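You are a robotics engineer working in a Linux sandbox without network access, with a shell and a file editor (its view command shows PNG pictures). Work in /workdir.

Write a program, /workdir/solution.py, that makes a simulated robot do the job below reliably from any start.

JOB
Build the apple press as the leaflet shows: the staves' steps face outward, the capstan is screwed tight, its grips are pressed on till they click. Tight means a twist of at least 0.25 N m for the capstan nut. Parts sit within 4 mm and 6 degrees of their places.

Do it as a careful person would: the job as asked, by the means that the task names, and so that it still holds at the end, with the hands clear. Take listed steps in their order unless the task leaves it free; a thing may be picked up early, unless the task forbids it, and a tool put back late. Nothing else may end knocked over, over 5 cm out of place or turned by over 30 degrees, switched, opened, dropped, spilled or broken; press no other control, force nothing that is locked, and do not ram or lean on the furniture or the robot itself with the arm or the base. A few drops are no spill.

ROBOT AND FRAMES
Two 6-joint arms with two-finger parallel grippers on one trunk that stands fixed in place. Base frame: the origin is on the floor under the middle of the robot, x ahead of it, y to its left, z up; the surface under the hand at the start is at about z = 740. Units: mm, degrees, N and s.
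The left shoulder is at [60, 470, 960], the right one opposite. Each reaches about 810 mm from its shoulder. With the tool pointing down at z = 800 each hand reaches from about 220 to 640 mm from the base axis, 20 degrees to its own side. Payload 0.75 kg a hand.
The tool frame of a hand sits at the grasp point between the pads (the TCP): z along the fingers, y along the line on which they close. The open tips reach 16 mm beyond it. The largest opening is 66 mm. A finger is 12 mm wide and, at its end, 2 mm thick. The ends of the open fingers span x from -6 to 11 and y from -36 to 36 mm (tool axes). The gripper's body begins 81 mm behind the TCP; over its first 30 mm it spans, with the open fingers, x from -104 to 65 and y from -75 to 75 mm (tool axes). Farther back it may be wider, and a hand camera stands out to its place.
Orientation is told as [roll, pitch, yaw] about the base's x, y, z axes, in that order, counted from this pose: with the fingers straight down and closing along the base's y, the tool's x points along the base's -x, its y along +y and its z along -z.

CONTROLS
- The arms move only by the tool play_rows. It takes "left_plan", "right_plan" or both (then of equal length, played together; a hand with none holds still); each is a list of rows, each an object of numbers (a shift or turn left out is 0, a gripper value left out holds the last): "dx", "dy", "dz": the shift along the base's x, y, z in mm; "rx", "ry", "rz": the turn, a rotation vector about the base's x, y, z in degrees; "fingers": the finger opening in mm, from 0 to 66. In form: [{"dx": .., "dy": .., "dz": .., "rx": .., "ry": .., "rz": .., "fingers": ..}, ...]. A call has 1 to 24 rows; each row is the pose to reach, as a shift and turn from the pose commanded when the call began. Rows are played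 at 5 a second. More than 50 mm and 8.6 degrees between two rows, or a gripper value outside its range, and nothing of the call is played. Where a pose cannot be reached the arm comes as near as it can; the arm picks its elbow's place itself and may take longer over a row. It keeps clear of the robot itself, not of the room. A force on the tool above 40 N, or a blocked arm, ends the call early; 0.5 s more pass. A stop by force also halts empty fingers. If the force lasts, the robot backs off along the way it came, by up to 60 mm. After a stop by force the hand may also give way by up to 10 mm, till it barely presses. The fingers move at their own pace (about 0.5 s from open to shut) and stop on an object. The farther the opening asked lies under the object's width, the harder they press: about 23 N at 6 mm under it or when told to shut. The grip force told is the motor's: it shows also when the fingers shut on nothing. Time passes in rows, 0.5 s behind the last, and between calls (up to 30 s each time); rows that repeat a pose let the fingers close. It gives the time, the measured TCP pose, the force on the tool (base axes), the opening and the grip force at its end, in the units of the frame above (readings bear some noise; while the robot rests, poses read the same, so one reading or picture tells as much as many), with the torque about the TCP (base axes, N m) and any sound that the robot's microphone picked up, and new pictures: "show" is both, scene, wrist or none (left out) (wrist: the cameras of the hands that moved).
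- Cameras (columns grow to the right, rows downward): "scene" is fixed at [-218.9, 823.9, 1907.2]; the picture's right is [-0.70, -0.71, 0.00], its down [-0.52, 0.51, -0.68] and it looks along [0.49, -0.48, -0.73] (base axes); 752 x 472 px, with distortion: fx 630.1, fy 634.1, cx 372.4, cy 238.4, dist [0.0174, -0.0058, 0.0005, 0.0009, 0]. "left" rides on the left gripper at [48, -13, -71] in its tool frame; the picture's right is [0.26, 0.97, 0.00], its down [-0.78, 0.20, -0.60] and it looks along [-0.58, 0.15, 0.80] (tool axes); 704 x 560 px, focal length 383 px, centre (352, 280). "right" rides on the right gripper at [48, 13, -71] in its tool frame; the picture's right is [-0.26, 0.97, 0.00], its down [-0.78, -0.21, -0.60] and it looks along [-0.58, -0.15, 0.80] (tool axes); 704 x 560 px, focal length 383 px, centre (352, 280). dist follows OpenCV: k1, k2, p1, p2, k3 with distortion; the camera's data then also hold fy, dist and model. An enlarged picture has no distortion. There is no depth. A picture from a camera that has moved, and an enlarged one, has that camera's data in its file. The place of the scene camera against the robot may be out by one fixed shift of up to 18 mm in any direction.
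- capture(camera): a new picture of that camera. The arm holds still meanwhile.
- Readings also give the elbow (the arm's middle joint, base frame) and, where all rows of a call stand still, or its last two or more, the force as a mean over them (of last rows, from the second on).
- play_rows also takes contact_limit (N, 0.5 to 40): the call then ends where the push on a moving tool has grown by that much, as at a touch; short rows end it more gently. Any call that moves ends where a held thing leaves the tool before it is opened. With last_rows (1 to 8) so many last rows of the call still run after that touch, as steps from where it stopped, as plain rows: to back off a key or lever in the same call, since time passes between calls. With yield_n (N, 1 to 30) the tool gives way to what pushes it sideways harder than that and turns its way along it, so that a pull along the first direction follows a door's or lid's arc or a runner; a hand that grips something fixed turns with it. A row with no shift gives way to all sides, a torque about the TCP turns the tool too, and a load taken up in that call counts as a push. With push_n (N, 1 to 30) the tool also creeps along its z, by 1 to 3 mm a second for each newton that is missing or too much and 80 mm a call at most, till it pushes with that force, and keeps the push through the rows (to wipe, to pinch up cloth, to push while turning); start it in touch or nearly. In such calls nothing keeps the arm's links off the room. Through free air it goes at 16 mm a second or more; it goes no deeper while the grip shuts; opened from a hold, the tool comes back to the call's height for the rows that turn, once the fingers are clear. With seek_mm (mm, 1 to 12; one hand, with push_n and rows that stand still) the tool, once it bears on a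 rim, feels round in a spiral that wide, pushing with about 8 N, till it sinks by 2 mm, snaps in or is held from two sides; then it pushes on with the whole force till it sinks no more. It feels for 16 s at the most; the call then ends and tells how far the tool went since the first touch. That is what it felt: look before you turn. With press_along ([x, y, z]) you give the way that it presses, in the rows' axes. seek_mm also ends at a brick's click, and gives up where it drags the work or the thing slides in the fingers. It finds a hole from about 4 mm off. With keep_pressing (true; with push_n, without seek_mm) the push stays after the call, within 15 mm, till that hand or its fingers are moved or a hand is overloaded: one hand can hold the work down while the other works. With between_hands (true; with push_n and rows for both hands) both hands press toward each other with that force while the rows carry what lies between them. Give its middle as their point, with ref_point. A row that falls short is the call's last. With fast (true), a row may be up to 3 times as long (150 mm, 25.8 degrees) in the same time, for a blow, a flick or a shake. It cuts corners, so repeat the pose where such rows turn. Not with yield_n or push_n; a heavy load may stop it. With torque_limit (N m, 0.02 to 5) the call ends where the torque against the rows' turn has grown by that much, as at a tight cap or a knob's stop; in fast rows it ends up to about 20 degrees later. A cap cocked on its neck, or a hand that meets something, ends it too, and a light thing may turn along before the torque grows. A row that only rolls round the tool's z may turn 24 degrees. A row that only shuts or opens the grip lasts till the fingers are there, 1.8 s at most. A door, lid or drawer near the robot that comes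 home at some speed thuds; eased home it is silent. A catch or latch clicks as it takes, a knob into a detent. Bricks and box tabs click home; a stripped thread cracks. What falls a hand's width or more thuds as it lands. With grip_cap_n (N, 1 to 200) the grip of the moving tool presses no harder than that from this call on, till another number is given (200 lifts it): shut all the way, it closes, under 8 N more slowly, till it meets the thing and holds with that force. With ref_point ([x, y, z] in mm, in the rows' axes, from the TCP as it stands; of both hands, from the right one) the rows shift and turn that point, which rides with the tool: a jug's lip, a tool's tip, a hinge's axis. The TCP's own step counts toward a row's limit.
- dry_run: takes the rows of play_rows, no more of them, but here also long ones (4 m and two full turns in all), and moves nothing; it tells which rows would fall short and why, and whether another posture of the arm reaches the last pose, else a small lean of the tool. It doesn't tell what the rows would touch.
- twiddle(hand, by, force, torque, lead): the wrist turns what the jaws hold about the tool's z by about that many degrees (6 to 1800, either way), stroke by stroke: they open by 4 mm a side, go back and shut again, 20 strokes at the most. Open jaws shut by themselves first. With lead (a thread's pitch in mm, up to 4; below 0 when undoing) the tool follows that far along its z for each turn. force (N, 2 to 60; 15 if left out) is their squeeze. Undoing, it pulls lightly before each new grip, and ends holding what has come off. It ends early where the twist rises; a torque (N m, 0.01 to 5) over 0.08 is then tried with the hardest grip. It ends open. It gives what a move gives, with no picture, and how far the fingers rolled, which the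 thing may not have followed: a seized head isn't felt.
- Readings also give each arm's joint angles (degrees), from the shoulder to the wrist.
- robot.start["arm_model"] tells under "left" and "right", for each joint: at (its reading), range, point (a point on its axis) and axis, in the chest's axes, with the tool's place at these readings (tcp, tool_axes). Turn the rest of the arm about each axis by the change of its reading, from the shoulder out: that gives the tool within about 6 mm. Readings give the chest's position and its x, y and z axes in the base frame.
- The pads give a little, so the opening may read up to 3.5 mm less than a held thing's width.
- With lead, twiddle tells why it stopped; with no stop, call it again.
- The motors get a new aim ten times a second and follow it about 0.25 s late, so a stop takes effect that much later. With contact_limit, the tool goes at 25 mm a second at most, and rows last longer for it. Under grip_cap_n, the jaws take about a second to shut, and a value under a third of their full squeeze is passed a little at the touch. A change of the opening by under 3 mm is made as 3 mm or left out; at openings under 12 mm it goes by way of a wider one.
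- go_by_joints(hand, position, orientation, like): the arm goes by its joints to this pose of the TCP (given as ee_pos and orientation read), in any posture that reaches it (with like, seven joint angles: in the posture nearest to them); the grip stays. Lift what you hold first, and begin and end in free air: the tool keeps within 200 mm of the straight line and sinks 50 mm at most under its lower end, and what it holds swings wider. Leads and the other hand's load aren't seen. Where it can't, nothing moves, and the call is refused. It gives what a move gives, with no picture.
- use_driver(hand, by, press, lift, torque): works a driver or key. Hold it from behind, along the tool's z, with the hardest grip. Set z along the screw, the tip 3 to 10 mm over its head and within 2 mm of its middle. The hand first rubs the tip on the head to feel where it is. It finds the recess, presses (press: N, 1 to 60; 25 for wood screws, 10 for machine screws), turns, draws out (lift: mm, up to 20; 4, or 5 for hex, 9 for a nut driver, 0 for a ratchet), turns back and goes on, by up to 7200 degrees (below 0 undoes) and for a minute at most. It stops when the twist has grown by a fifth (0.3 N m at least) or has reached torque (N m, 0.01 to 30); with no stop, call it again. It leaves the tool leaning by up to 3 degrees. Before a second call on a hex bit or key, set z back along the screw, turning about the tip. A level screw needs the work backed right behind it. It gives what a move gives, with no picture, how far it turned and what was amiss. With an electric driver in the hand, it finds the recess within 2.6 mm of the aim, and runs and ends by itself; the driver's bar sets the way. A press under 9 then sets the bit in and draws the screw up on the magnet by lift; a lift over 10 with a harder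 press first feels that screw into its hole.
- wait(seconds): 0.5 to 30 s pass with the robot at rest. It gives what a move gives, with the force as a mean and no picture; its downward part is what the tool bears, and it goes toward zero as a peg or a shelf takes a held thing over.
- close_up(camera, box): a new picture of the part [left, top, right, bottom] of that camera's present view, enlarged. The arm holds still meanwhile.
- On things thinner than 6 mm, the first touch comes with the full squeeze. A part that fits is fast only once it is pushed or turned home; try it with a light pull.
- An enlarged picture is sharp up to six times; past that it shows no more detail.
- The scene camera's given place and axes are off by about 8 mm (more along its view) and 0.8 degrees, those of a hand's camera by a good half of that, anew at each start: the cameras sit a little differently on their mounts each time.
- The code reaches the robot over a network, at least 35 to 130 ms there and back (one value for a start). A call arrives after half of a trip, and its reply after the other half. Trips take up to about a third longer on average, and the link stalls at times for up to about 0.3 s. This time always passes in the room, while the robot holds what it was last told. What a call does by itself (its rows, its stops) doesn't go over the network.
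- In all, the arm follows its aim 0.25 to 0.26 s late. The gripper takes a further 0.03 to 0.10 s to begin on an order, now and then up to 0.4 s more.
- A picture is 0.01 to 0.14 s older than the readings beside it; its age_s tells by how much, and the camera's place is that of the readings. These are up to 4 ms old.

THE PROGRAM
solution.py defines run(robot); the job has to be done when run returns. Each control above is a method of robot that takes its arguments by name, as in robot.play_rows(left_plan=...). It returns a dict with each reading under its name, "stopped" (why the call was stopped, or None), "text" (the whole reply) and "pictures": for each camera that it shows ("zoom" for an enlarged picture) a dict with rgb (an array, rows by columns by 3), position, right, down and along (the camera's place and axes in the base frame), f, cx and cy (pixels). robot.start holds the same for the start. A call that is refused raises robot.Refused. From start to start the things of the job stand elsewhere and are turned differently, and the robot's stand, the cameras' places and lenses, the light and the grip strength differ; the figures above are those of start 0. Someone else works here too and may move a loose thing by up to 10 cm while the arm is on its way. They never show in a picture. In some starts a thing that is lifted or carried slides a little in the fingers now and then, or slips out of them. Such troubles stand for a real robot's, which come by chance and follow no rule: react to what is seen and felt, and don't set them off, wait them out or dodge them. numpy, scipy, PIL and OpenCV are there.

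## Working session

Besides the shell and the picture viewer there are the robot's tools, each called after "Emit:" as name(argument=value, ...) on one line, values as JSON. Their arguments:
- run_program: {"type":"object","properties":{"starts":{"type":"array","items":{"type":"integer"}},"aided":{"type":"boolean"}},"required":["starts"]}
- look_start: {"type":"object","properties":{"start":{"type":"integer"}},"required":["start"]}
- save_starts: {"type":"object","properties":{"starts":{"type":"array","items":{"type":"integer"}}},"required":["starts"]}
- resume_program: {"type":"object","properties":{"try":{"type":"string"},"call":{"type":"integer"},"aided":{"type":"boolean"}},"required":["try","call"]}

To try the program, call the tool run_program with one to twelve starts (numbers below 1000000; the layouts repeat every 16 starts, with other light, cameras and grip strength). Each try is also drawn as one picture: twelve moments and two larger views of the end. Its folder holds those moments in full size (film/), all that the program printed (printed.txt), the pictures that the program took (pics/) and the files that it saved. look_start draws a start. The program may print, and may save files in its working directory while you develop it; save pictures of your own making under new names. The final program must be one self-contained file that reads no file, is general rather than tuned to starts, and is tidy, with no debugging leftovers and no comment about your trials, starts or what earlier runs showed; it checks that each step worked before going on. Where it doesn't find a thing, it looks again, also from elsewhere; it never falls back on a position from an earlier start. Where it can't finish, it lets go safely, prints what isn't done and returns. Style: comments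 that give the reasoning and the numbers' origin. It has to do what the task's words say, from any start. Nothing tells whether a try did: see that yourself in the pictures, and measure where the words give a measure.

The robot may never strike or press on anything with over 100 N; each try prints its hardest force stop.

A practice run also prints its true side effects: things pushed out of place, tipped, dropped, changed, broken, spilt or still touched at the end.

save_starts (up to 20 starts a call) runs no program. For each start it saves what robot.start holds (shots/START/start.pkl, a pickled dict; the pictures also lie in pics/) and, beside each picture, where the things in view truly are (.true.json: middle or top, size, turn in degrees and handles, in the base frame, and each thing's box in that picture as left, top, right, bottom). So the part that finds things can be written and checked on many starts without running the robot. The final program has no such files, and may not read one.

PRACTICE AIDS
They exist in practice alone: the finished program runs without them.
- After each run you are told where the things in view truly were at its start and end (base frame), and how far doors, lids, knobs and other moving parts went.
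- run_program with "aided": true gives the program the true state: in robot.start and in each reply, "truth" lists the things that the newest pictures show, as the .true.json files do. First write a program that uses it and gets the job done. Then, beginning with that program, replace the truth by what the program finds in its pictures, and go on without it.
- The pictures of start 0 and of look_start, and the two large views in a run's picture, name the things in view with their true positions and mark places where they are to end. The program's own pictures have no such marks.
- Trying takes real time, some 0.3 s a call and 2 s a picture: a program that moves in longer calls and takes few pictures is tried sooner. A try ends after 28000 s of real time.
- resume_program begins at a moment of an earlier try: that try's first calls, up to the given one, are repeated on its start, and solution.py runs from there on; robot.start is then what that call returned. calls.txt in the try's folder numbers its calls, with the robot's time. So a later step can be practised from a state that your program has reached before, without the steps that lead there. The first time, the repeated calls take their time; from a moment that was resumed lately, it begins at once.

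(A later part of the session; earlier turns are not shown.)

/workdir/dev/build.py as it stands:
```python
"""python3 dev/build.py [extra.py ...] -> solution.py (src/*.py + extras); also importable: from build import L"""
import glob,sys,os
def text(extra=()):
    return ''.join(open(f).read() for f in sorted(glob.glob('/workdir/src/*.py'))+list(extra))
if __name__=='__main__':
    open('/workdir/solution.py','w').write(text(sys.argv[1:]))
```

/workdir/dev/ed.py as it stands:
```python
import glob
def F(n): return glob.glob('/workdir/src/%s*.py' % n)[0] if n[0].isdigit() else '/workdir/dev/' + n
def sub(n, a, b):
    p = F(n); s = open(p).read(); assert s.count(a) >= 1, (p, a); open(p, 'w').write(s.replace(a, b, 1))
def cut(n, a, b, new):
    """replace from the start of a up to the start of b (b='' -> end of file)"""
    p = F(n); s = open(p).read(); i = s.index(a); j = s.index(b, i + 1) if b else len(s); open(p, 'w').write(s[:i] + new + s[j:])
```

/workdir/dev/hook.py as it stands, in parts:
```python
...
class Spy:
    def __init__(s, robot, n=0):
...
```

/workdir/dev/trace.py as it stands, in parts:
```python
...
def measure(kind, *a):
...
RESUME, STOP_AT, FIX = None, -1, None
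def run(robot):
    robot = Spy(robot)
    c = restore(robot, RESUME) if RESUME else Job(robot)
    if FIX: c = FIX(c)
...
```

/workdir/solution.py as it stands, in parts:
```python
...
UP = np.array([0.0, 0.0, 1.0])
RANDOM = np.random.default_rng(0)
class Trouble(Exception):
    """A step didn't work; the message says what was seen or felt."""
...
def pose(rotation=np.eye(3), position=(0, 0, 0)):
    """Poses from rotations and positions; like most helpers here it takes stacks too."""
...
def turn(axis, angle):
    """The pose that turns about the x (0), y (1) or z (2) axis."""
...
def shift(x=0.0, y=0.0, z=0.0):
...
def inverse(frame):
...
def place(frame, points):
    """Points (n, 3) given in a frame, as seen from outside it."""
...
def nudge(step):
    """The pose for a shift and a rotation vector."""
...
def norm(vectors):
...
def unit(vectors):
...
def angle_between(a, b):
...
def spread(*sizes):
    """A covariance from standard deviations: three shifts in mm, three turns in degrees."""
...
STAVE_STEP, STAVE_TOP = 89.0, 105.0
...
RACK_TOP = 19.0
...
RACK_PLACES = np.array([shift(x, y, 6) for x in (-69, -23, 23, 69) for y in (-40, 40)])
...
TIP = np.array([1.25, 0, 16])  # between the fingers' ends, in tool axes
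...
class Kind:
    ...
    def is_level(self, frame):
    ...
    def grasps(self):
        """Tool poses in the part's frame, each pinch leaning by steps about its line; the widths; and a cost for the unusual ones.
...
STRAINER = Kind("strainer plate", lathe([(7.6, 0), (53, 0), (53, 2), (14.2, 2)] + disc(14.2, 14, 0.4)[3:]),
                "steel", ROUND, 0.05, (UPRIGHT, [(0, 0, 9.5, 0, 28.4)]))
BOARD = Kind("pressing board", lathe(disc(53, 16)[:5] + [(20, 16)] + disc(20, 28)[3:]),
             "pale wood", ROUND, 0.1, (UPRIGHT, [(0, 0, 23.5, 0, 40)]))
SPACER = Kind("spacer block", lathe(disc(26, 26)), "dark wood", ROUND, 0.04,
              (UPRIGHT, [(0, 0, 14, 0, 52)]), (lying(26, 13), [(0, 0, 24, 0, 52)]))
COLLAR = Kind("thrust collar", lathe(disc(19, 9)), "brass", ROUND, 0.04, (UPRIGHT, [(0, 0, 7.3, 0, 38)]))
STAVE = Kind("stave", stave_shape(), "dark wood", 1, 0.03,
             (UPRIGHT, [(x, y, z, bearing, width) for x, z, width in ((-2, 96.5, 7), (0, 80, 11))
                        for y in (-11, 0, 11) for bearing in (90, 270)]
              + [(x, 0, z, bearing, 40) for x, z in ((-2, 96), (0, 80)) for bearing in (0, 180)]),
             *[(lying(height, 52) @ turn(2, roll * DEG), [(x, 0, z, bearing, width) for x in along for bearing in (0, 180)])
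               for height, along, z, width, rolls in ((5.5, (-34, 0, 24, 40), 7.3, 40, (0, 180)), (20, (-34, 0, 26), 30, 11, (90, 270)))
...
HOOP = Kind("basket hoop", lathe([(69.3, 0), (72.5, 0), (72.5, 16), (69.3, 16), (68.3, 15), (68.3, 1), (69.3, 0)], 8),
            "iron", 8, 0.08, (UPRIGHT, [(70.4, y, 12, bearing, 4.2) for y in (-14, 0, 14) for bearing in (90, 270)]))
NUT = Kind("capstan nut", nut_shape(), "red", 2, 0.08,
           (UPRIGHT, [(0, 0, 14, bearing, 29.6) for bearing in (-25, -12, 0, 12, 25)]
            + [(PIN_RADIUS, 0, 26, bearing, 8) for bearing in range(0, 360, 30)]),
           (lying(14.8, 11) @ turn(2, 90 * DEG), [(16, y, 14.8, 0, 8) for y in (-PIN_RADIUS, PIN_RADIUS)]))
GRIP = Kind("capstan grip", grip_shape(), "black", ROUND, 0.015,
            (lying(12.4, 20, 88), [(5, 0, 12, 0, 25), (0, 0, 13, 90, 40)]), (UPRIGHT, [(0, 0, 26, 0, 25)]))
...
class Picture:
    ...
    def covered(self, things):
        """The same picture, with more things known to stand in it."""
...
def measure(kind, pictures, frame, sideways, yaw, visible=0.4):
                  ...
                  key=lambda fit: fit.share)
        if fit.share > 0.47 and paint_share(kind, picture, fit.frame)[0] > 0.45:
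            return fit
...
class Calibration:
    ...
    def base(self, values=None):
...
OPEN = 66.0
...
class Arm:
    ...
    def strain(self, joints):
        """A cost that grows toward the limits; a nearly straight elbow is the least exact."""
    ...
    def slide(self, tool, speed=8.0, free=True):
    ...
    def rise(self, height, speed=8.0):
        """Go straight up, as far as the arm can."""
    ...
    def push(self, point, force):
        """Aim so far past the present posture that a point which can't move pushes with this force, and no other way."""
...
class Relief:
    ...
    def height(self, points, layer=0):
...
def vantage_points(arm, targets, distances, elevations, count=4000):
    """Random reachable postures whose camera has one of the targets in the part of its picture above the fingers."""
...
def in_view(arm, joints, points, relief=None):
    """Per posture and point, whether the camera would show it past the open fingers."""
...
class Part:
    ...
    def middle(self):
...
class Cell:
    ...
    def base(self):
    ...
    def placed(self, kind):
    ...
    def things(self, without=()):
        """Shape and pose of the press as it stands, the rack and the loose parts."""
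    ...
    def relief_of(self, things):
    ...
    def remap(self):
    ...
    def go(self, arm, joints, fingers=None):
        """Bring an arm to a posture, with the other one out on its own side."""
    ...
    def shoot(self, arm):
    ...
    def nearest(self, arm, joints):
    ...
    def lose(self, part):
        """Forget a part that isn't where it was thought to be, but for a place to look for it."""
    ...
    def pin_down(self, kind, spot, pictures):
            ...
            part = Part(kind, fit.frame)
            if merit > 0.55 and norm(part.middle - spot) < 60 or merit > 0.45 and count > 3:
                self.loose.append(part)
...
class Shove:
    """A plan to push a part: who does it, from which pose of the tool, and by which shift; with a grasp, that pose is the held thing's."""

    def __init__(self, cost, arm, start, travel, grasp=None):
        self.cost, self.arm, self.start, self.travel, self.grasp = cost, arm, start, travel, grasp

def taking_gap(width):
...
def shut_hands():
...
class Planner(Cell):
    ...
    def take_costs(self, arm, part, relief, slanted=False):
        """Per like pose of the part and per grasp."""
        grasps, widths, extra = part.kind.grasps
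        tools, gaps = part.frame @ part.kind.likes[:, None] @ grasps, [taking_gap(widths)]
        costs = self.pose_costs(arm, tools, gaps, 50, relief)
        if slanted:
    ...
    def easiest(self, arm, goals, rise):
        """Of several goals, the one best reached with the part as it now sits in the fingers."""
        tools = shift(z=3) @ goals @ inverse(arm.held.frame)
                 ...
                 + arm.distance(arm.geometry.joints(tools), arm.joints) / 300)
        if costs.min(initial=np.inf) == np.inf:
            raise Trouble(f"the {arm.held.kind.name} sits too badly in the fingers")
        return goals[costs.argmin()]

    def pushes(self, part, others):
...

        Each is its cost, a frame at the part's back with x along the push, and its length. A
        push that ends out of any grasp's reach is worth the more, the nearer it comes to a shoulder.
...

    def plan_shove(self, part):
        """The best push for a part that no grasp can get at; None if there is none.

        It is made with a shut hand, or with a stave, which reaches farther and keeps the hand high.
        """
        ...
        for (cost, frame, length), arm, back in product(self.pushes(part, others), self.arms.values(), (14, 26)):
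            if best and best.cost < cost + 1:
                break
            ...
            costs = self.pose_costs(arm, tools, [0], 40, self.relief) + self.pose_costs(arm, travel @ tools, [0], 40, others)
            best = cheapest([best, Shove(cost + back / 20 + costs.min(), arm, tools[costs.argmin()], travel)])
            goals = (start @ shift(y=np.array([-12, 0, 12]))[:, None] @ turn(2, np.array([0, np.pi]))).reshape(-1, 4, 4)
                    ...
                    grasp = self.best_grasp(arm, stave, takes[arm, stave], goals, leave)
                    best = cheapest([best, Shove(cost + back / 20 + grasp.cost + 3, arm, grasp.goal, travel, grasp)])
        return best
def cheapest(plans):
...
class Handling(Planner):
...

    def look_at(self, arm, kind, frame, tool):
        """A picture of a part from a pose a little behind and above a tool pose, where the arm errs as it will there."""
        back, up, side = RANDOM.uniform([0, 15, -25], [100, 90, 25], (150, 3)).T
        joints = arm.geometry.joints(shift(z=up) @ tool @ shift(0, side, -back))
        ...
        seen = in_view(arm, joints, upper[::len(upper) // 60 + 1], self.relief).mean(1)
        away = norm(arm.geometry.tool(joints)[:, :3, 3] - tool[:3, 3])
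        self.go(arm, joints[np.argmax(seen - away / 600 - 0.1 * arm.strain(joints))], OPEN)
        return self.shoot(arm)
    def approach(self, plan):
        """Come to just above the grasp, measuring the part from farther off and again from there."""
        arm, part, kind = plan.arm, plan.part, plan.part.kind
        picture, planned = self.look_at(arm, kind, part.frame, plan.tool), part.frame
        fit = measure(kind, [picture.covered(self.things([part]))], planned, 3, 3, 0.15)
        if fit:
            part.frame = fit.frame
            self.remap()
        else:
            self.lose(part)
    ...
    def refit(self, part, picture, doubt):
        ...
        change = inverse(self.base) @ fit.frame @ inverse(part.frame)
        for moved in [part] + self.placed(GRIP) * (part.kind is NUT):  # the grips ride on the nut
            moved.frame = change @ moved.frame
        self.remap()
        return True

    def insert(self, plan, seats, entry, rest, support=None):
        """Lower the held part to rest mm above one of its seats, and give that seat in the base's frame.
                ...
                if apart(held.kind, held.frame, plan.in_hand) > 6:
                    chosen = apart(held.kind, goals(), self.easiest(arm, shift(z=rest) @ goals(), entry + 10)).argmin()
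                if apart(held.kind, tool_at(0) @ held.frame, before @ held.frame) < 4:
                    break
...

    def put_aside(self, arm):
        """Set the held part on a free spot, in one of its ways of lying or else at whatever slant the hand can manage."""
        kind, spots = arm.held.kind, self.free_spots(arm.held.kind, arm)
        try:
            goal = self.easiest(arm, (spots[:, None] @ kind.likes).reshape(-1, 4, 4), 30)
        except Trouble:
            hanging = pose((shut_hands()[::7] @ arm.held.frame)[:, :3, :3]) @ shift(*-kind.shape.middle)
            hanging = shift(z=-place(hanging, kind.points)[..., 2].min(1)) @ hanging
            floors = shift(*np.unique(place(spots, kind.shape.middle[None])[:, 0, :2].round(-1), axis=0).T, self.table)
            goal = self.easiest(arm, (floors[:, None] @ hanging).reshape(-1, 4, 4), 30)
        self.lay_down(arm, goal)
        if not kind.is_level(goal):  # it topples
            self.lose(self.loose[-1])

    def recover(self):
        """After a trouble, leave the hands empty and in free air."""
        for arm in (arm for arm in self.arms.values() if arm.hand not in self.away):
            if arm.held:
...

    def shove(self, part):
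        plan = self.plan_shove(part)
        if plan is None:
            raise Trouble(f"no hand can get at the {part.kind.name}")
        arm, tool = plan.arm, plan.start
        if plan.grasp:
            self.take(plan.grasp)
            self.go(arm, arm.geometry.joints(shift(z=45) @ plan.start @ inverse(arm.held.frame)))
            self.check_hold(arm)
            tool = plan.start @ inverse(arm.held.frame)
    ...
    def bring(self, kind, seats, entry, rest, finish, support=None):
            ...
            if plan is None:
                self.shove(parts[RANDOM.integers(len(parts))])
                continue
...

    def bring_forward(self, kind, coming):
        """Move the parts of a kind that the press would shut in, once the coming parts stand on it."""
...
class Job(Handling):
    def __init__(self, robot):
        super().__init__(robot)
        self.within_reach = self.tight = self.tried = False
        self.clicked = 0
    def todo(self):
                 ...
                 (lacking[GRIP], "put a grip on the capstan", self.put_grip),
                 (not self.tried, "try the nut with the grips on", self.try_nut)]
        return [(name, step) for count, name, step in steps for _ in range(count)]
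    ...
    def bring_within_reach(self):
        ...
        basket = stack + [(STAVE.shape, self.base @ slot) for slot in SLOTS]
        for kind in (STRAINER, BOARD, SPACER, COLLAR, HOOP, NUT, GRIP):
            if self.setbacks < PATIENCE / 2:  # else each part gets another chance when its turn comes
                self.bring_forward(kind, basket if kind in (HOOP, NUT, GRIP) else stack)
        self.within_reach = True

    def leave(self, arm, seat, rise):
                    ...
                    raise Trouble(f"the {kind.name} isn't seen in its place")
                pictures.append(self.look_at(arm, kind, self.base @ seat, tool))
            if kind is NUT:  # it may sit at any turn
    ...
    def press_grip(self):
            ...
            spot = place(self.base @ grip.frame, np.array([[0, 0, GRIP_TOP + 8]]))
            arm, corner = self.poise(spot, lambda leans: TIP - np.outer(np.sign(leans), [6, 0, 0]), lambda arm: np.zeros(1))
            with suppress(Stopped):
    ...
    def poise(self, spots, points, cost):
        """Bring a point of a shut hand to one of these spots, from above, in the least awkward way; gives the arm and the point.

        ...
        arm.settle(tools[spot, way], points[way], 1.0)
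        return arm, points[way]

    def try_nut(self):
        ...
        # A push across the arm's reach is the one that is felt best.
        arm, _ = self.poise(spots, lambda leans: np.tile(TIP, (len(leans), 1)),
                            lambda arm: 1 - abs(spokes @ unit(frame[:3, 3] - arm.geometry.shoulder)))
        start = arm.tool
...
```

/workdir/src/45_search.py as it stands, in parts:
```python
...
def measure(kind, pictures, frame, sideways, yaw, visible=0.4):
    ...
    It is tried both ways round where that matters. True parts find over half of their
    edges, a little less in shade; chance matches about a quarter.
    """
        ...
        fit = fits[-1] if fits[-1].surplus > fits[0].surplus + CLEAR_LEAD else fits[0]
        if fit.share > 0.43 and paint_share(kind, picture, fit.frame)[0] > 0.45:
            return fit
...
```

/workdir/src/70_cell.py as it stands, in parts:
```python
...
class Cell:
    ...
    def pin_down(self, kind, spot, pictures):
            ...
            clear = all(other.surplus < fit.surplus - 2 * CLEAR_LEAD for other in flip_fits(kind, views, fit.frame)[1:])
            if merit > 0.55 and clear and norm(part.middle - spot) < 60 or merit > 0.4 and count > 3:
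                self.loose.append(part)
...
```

```bash
cd /workdir; cat > /tmp/e.py <<'E'
from ed import *
sub('45','fit.share > 0.43 and','fit.share > 0.47 and')
sub('45','''edges, a little less in shade; chance matches about a quarter.''','''edges, chance matches about a third.''')
sub('70','merit > 0.4 and count > 3','merit > 0.45 and count > 3')
sub('75','''        tools, gaps = part.frame @ part.kind.likes[:, None] @ grasps, [taking_gap(widths)]
''','''        # A part that seems sunk into the table was measured low, and the table round it would be too.
        sunk = max(self.table - place(part.frame, part.kind.points)[:, 2].min(), 0)
        tools, gaps = shift(z=sunk) @ part.frame @ part.kind.likes[:, None] @ grasps, [taking_gap(widths)]
''')
sub('75','''    def __init__(self, cost, arm, start, travel, grasp=None):
        self.cost, self.arm, self.start, self.travel, self.grasp = cost, arm, start, travel, grasp''','''    def __init__(self, cost, arm, part, start, travel, grasp=None):
        self.cost, self.arm, self.part, self.start, self.travel, self.grasp = cost, arm, part, start, travel, grasp''')
cut('75','        Each is its cost, a frame','    def plan_shove','''        Each is its cost, a frame at the part's back with x along the push, and its length. A push that ends
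        out of any grasp's reach is worth the more, the nearer it comes to the shoulder on its side of the press.
        """
        points, (low, high), result = place(part.frame, part.kind.points), self.area, []
        shoulder = self.arms["left" if part.middle[1] > self.base[1, 3] else "right"].geometry.shoulder
        for bearing, length in product(np.arange(16) * np.pi / 8, (35, 70, 110)):
            frame = shift(*part.middle[:2], points[:, 2].min()) @ turn(2, bearing)
            swept = points + np.linspace(0, length, 12)[1:, None, None] * frame[:3, 0]
            # What lies under the bowl's rim already may slide on under it.
            free = swept[..., 2] + 2 > np.where(points[:, 2] + 2 > others.height(points, 3), others.height(swept, 3), 0)
            if free.all() and (swept[..., :2] > low + 25).all() and (swept[..., :2] < high).all():
                moved, local = Part(part.kind, shift(*length * frame[:3, 0]) @ part.frame), place(inverse(frame), points)
                cost = min(*(self.take_costs(arm, moved, others).min() for arm in self.arms.values()),
                           14 + (norm(moved.middle - shoulder) - norm(part.middle - shoulder)) / 25)
                # The farther behind its middle a part is pushed, the sooner it turns aside.
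                back = local[abs(local[:, 1]) < 22, 0].min()
                result.append((cost + length / 70 - back / 20 + RANDOM.uniform(0, 0.5), frame @ shift(back), length))
        return sorted(result, key=lambda push: push[0])

''')
sub('75','''It is made with a shut hand, or with a stave, which reaches farther and keeps the hand high.''','''It is made with a shut hand or better with a stave, which is wider, reaches farther and keeps the hand high.''')
sub('75','if best and best.cost < cost + 1:','if best and best.cost < cost + 3:')
sub('75','Shove(cost + back / 20 + costs.min(), arm, tools','Shove(cost + back / 20 + costs.min() + 4, arm, part, tools')
sub('75','Shove(cost + back / 20 + grasp.cost + 3, arm, grasp.goal','Shove(cost + back / 20 + grasp.cost, arm, part, grasp.goal')

sub('80','''    def look_at(self, arm, kind, frame, tool):
        """A picture of a part from a pose a little behind and above a tool pose, where the arm errs as it will there."""
        back, up, side = RANDOM.uniform([0, 15, -25], [100, 90, 25], (150, 3)).T''','''    def look_at(self, arm, kind, frame, tool, again=False):
        """A picture of a part from a little behind and above a tool pose, where the arm errs as it will there; again, from elsewhere."""
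        back, up, side = RANDOM.uniform([0, 15, -25 - 35 * again], [100, 90, 25 + 35 * again], (150, 3)).T''')
sub('80','''        away = norm(arm.geometry.tool(joints)[:, :3, 3] - tool[:3, 3])
        self.go(arm, joints[np.argmax(seen - away / 600 - 0.1 * arm.strain(joints))], OPEN)''','''        away, fresh = (norm((arm.geometry.tool(joints) - other)[:, :3, 3]) for other in (tool, arm.tool))
        self.go(arm, joints[np.argmax(seen - away / 600 + again * fresh / 300 - 0.1 * arm.strain(joints))], OPEN)''')
sub('80','''        arm, part, kind = plan.arm, plan.part, plan.part.kind
        picture, planned = self.look_at(arm, kind, part.frame, plan.tool), part.frame
        fit = measure(kind, [picture.covered(self.things([part]))], planned, 3, 3, 0.15)
        if fit:
            part.frame = fit.frame
            self.remap()
        else:''','''        arm, part, kind, planned = plan.arm, plan.part, plan.part.kind, plan.part.frame
        for again in (False, True):
            picture = self.look_at(arm, kind, planned, plan.tool, again)
            if fit := measure(kind, [picture.covered(self.things([part]))], planned, 3, 3, 0.15):
                part.frame = fit.frame
                self.remap()
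                break
        else:''')
cut('80','    def put_aside','    def recover','''    def put_aside(self, arm):
        """Set the held part on a free spot: in its usual way of lying, or in another, or else at whatever slant the hand can manage."""
        kind, spots = arm.held.kind, self.free_spots(arm.held.kind, arm)
        level = (spots[:, None] @ kind.likes).reshape(-1, 4, 4)
        usual = angle_between(level[:, 2, :3], kind.rests[0, 2, :3]) < 0.1
        hanging = pose((shut_hands()[::7] @ arm.held.frame)[:, :3, :3]) @ shift(*-kind.shape.middle)
        hanging = shift(z=-place(hanging, kind.points)[..., 2].min(1)) @ hanging
        floors = shift(*np.unique(place(spots, kind.shape.middle[None])[:, 0, :2].round(-1), axis=0).T, self.table)
        for goals in (level[usual], level[~usual], (floors[:, None] @ hanging).reshape(-1, 4, 4)):
            if (goal := self.easiest(arm, goals, 30)) is not None:
                self.lay_down(arm, goal)
                if not kind.is_level(goal):  # it topples
                    self.lose(self.loose[-1])
                return
        raise Trouble(f"the {kind.name} can't be set down anywhere")

''')
sub('75','''        """Of several goals, the one best reached with the part as it now sits in the fingers."""''','''        """Of several goals, the one best reached with the part as it now sits in the fingers; None if none is in reach."""''')
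sub('75','''        if costs.min(initial=np.inf) == np.inf:
            raise Trouble(f"the {arm.held.kind.name} sits too badly in the fingers")
        return goals[costs.argmin()]''','''        return goals[costs.argmin()] if costs.min(initial=np.inf) < np.inf else None''')
sub('80','''                    chosen = apart(held.kind, goals(), self.easiest(arm, shift(z=rest) @ goals(), entry + 10)).argmin()
''','''                    if (goal := self.easiest(arm, shift(z=rest) @ goals(), entry + 10)) is None:
                        raise Trouble(f"the {held.kind.name} sits too badly in the fingers")
                    chosen = apart(held.kind, goals(), goal).argmin()
''')
sub('80','''    def shove(self, part):
        plan = self.plan_shove(part)
        if plan is None:
            raise Trouble(f"no hand can get at the {part.kind.name}")
        arm, tool = plan.arm, plan.start
''','''    def shove(self, parts):
        """Make the best push that there is for any of these parts. A stave that serves for it is stood back in its place."""
        plan = cheapest(map(self.plan_shove, parts))
        if plan is None:
            raise Trouble(f"no hand can get at the {parts[0].kind.name}")
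        arm, part, tool = plan.arm, plan.part, plan.start
''')
sub('80','''        if plan.grasp:
            self.put_aside(arm)
''','''        if plan.grasp:
            home = inverse(self.base) @ plan.grasp.part.frame
            self.release(arm, self.loose, self.base @ self.insert(plan.grasp, home[None], RACK_TOP - RACK_PLACES[0, 2, 3], 0), 40)
''')
sub('80','self.shove(parts[RANDOM.integers(len(parts))])','self.shove(parts)')
cut('80','    def bring_forward','','''    def bring_forward(self, coming):
        """Move one of the parts that the press would shut in, and say whether there was any.

        For each kind, coming gives what will stand on the press when its turn comes.
        """
        def shut_in(part):
            later = self.relief_of(self.things([other for other in self.loose if other is not part]) + coming[part.kind])
            return min(self.take_costs(arm, part, later).min() for arm in self.arms.values()) > 4.5

        parts = [part for kind in coming for part in self.find(kind, every=True) if shut_in(part)]
        for part in parts:
            takes = {(arm, part): self.take_costs(arm, part, self.relief) for arm in self.arms.values()}
            if plan := self.plan_relay(takes, {arm: np.zeros((1, len(part.kind.grasps[1]))) for arm in self.arms.values()}):
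                self.take(plan)
                self.lay_down(plan.arm, plan.goal)
                return True
        if parts:
            self.shove(parts)
        return bool(parts)
''')
cut('90','        for kind in (STRAINER, BOARD, SPACER, COLLAR, HOOP, NUT, GRIP):','        self.within_reach = True','''        coming = {**dict.fromkeys((STRAINER, BOARD, SPACER, COLLAR), stack), **dict.fromkeys((HOOP, NUT, GRIP), basket)}
        for _ in range(8 - self.setbacks):  # what can't be moved now gets another chance when its turn comes
            if not self.bring_forward(coming):
                break
''')
sub('90','pictures.append(self.look_at(arm, kind, self.base @ seat, tool))','pictures.append(self.look_at(arm, kind, self.base @ seat, tool, True))')
sub('90','self.within_reach = self.tight = self.tried = False','self.within_reach = self.tight = self.tried = self.centred = False')
sub('90','''"try the nut with the grips on", self.try_nut)]''','''"try the nut with the grips on", self.try_nut),
                 (not self.centred, "centre the basket", self.centre_basket)]''')
sub('90','''

def run(robot):''','''
    # ---- the basket

    def centre_basket(self):
        """The staves can lean in their slots, so that a touch may leave the hoop 7 mm off centre. Push it back, watching it."""
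        hoop = self.placed(HOOP)[0]
        for _ in range(6):
            self.sight_hoop(hoop)
            if norm(hoop.frame[:2, 3]) < 2.2:
                self.centred = True
                return
            # The push goes on the outside of the hoop, or on the inside of a stave across from there.
            sides = [self.base @ hoop.frame @ like for like in HOOP.likes if (hoop.frame @ like)[:2, 0] @ unit(hoop.frame[:2, 3]) > 0.7]
            spots = np.concatenate([place(side, np.array([[85.0, 0, 4], [-48, 0, 4]])) for side in sides])
            arm, _, spot = self.poise(spots, lambda leans: np.tile(TIP, (len(leans), 1)), lambda arm: np.zeros(1))
            start, way = arm.tool, -sides[spot // 2][:3, 0]
            wanted = -self.base[:3, :3] @ hoop.frame[:3, 3] @ way
            self.refit(hoop, self.shoot(arm), spread(2, 2, 1, 1, 1, 2))
            before = self.base @ hoop.frame
            for travel in np.arange(1.5, 13 + wanted, 1.5):
                arm.slide(shift(*travel * way) @ start, 2, free=False)
                self.refit(hoop, self.shoot(arm), spread(1.5, 1.5, 0.5, 0.5, 0.5, 1))
                if (self.base @ hoop.frame - before)[:3, 3] @ way > wanted - 1:
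                    break
            arm.slide(start, 4, free=False)
            arm.rise(40)
        raise Trouble("the hoop doesn't stay centred")

    def sight_hoop(self, hoop):
        """Measure the hoop against the base in one picture from high above."""
        arm = self.nearer_arm
        rim = place(self.base @ hoop.frame @ HOOP.likes, np.array([[72.0, 0, 16]]))[:, 0]
        for _ in range(3):
            joints = vantage_points(arm, rim.mean(0), (190, 300), (50, 90), 12000)
            self.go(arm, self.nearest(arm, joints[in_view(arm, joints, rim).all(1)]), OPEN)
            picture = self.shoot(arm)
            self.sight_support(arm, picture, None)
            if self.refit(hoop, self.picture(*self.shots[-1]), spread(4, 4, 1, 1, 1, 3)):
                return
        raise Trouble("the hoop isn't seen in its place")


def run(robot):''')
sub('90','gives the arm and the point.','gives the arm, the point and which spot.')
sub('90','return arm, points[way]','return arm, points[way], spot')
sub('90','arm, corner = self.poise','arm, corner, _ = self.poise')
sub('90','''arm, _ = self.poise(spots, lambda leans: np.tile(TIP, (len(leans), 1)),
                            lambda''','''arm, _, _ = self.poise(spots, lambda leans: np.tile(TIP, (len(leans), 1)),
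                               lambda''')
sub('80','''        for moved in [part] + self.placed(GRIP) * (part.kind is NUT):  # the grips ride on the nut
            moved.frame = change @ moved.frame
''','''        for moved in [part] + self.placed(GRIP) * (part.kind is NUT):  # the grips ride on the nut
            moved.frame = change @ moved.frame
        for slot, stave in product(SLOTS, self.placed(STAVE) * (part.kind is HOOP)):  # and the staves' tops go with the hoop
            if apart(STAVE, slot, stave.frame) < 20:
                stave.frame = nudge(np.r_[slot[:3, 3], np.cross(UP, part.frame[:3, 3]) / STAVE_TOP]) @ pose(slot[:3, :3])
''')
E
dev/x /tmp/e.py; python3 dev/build.py dev/hook.py dev/trace.py dev/r.py && python3 -m pyflakes solution.py 2>&1 | head; for r in 038_start43 038_start44; do ls runs/$r/ck_* | tail -2; dev/x tr.py $r hoop | tail -3; done; for r in 38 40 42 45; do dev/x tr.py 038_start$r hoop | tail -1; done
```

```text
python3.13: No module named pyflakes
runs/038_start43/ck_0844.pkl
runs/038_start43/ck_0859.pkl
525 play_rows ((485, 100, 899), 180, 0)
527 play_rows ((484, 99, 889), 180, 0)
552 play_rows ((488, 93, 889), 180, 0)
runs/038_start44/ck_0717.pkl
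runs/038_start44/ck_0729.pkl
414 play_rows ((534, 51, 895), 45, 1)
415 play_rows ((534, 51, 889), 45, 0)
431 play_rows ((532, 57, 889), 45, 0)
499 play_rows ((484, -50, 889), -180, 0)
510 play_rows ((534, -99, 889), 0, 0)
449 play_rows ((484, 151, 889), -45, 0)
597 play_rows ((485, -49, 889), -45, 0)
```

```bash
cd /workdir && ls && ls dev src runs | head -120 && wc -l src/*
```

```text
dev
pics
runs
shots
solution.py
src
start0
tmp
dev:
b1.py
b2.py
b3.py
b4.py
b5.py
blocks.py
body.py
build.py
c1.py
c2.py
c3.py
cases.py
col0.py
d0.py
d1.py
e0.py
ed.py
f1.py
f2.py
fs.py
hook.py
j0.py
j1.py
k0.py
layouts.py
lib.py
m1.py
m10.py
m11.py
m12.py
m13.py
m2.py
m3.py
m4.py
m5.py
m6.py
m7.py
m8.py
m9.py
meas.py
meas2.py
meas3.py
meas4.py
meas5.py
meas6.py
mont.py
ms.py
ms_grip.py
ms_nut.py
ms_nut2.py
ms_nut3.py
n0.py
n1.py
o0.py
o1.py
p0.py
p1.py
p2.py
q0.py
q1.py
q2.py
q3.py
r.py
r0.py
s0.py
sm
t1.py
t2.py
tr.py
trace.py
v0.py
v1.py
v2.py
world.py
x
x0.py

runs:
002_start1
003_start1
004_start1
005_start1
006_start1
007_start1
008_start1
009_start1
009_start2
010_start1
011_start0
011_start11
011_start2
011_start3
011_start5
011_start6
011_start8
011_start9
012_start0
013_start0
014_start0
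015_start0
016_start0
017_start0
018_start0
019_start0
020_start0
021_start0
022_start0
023_start0
024_start0
025_start0
026_start0
027_start0
028_start0
029_start0
030_start0
031_start0
032_start0
033_start0
034_start0
   113 src/10_math.py
   113 src/20_mesh.py
    87 src/30_models.py
   124 src/35_kinds.py
   273 src/40_vision.py
    79 src/45_search.py
   167 src/47_hunt.py
   133 src/50_kin.py
   227 src/55_arm.py
   168 src/60_space.py
   370 src/70_cell.py
   206 src/75_planning.py
   280 src/80_handling.py
   321 src/90_job.py
  2661 total
```

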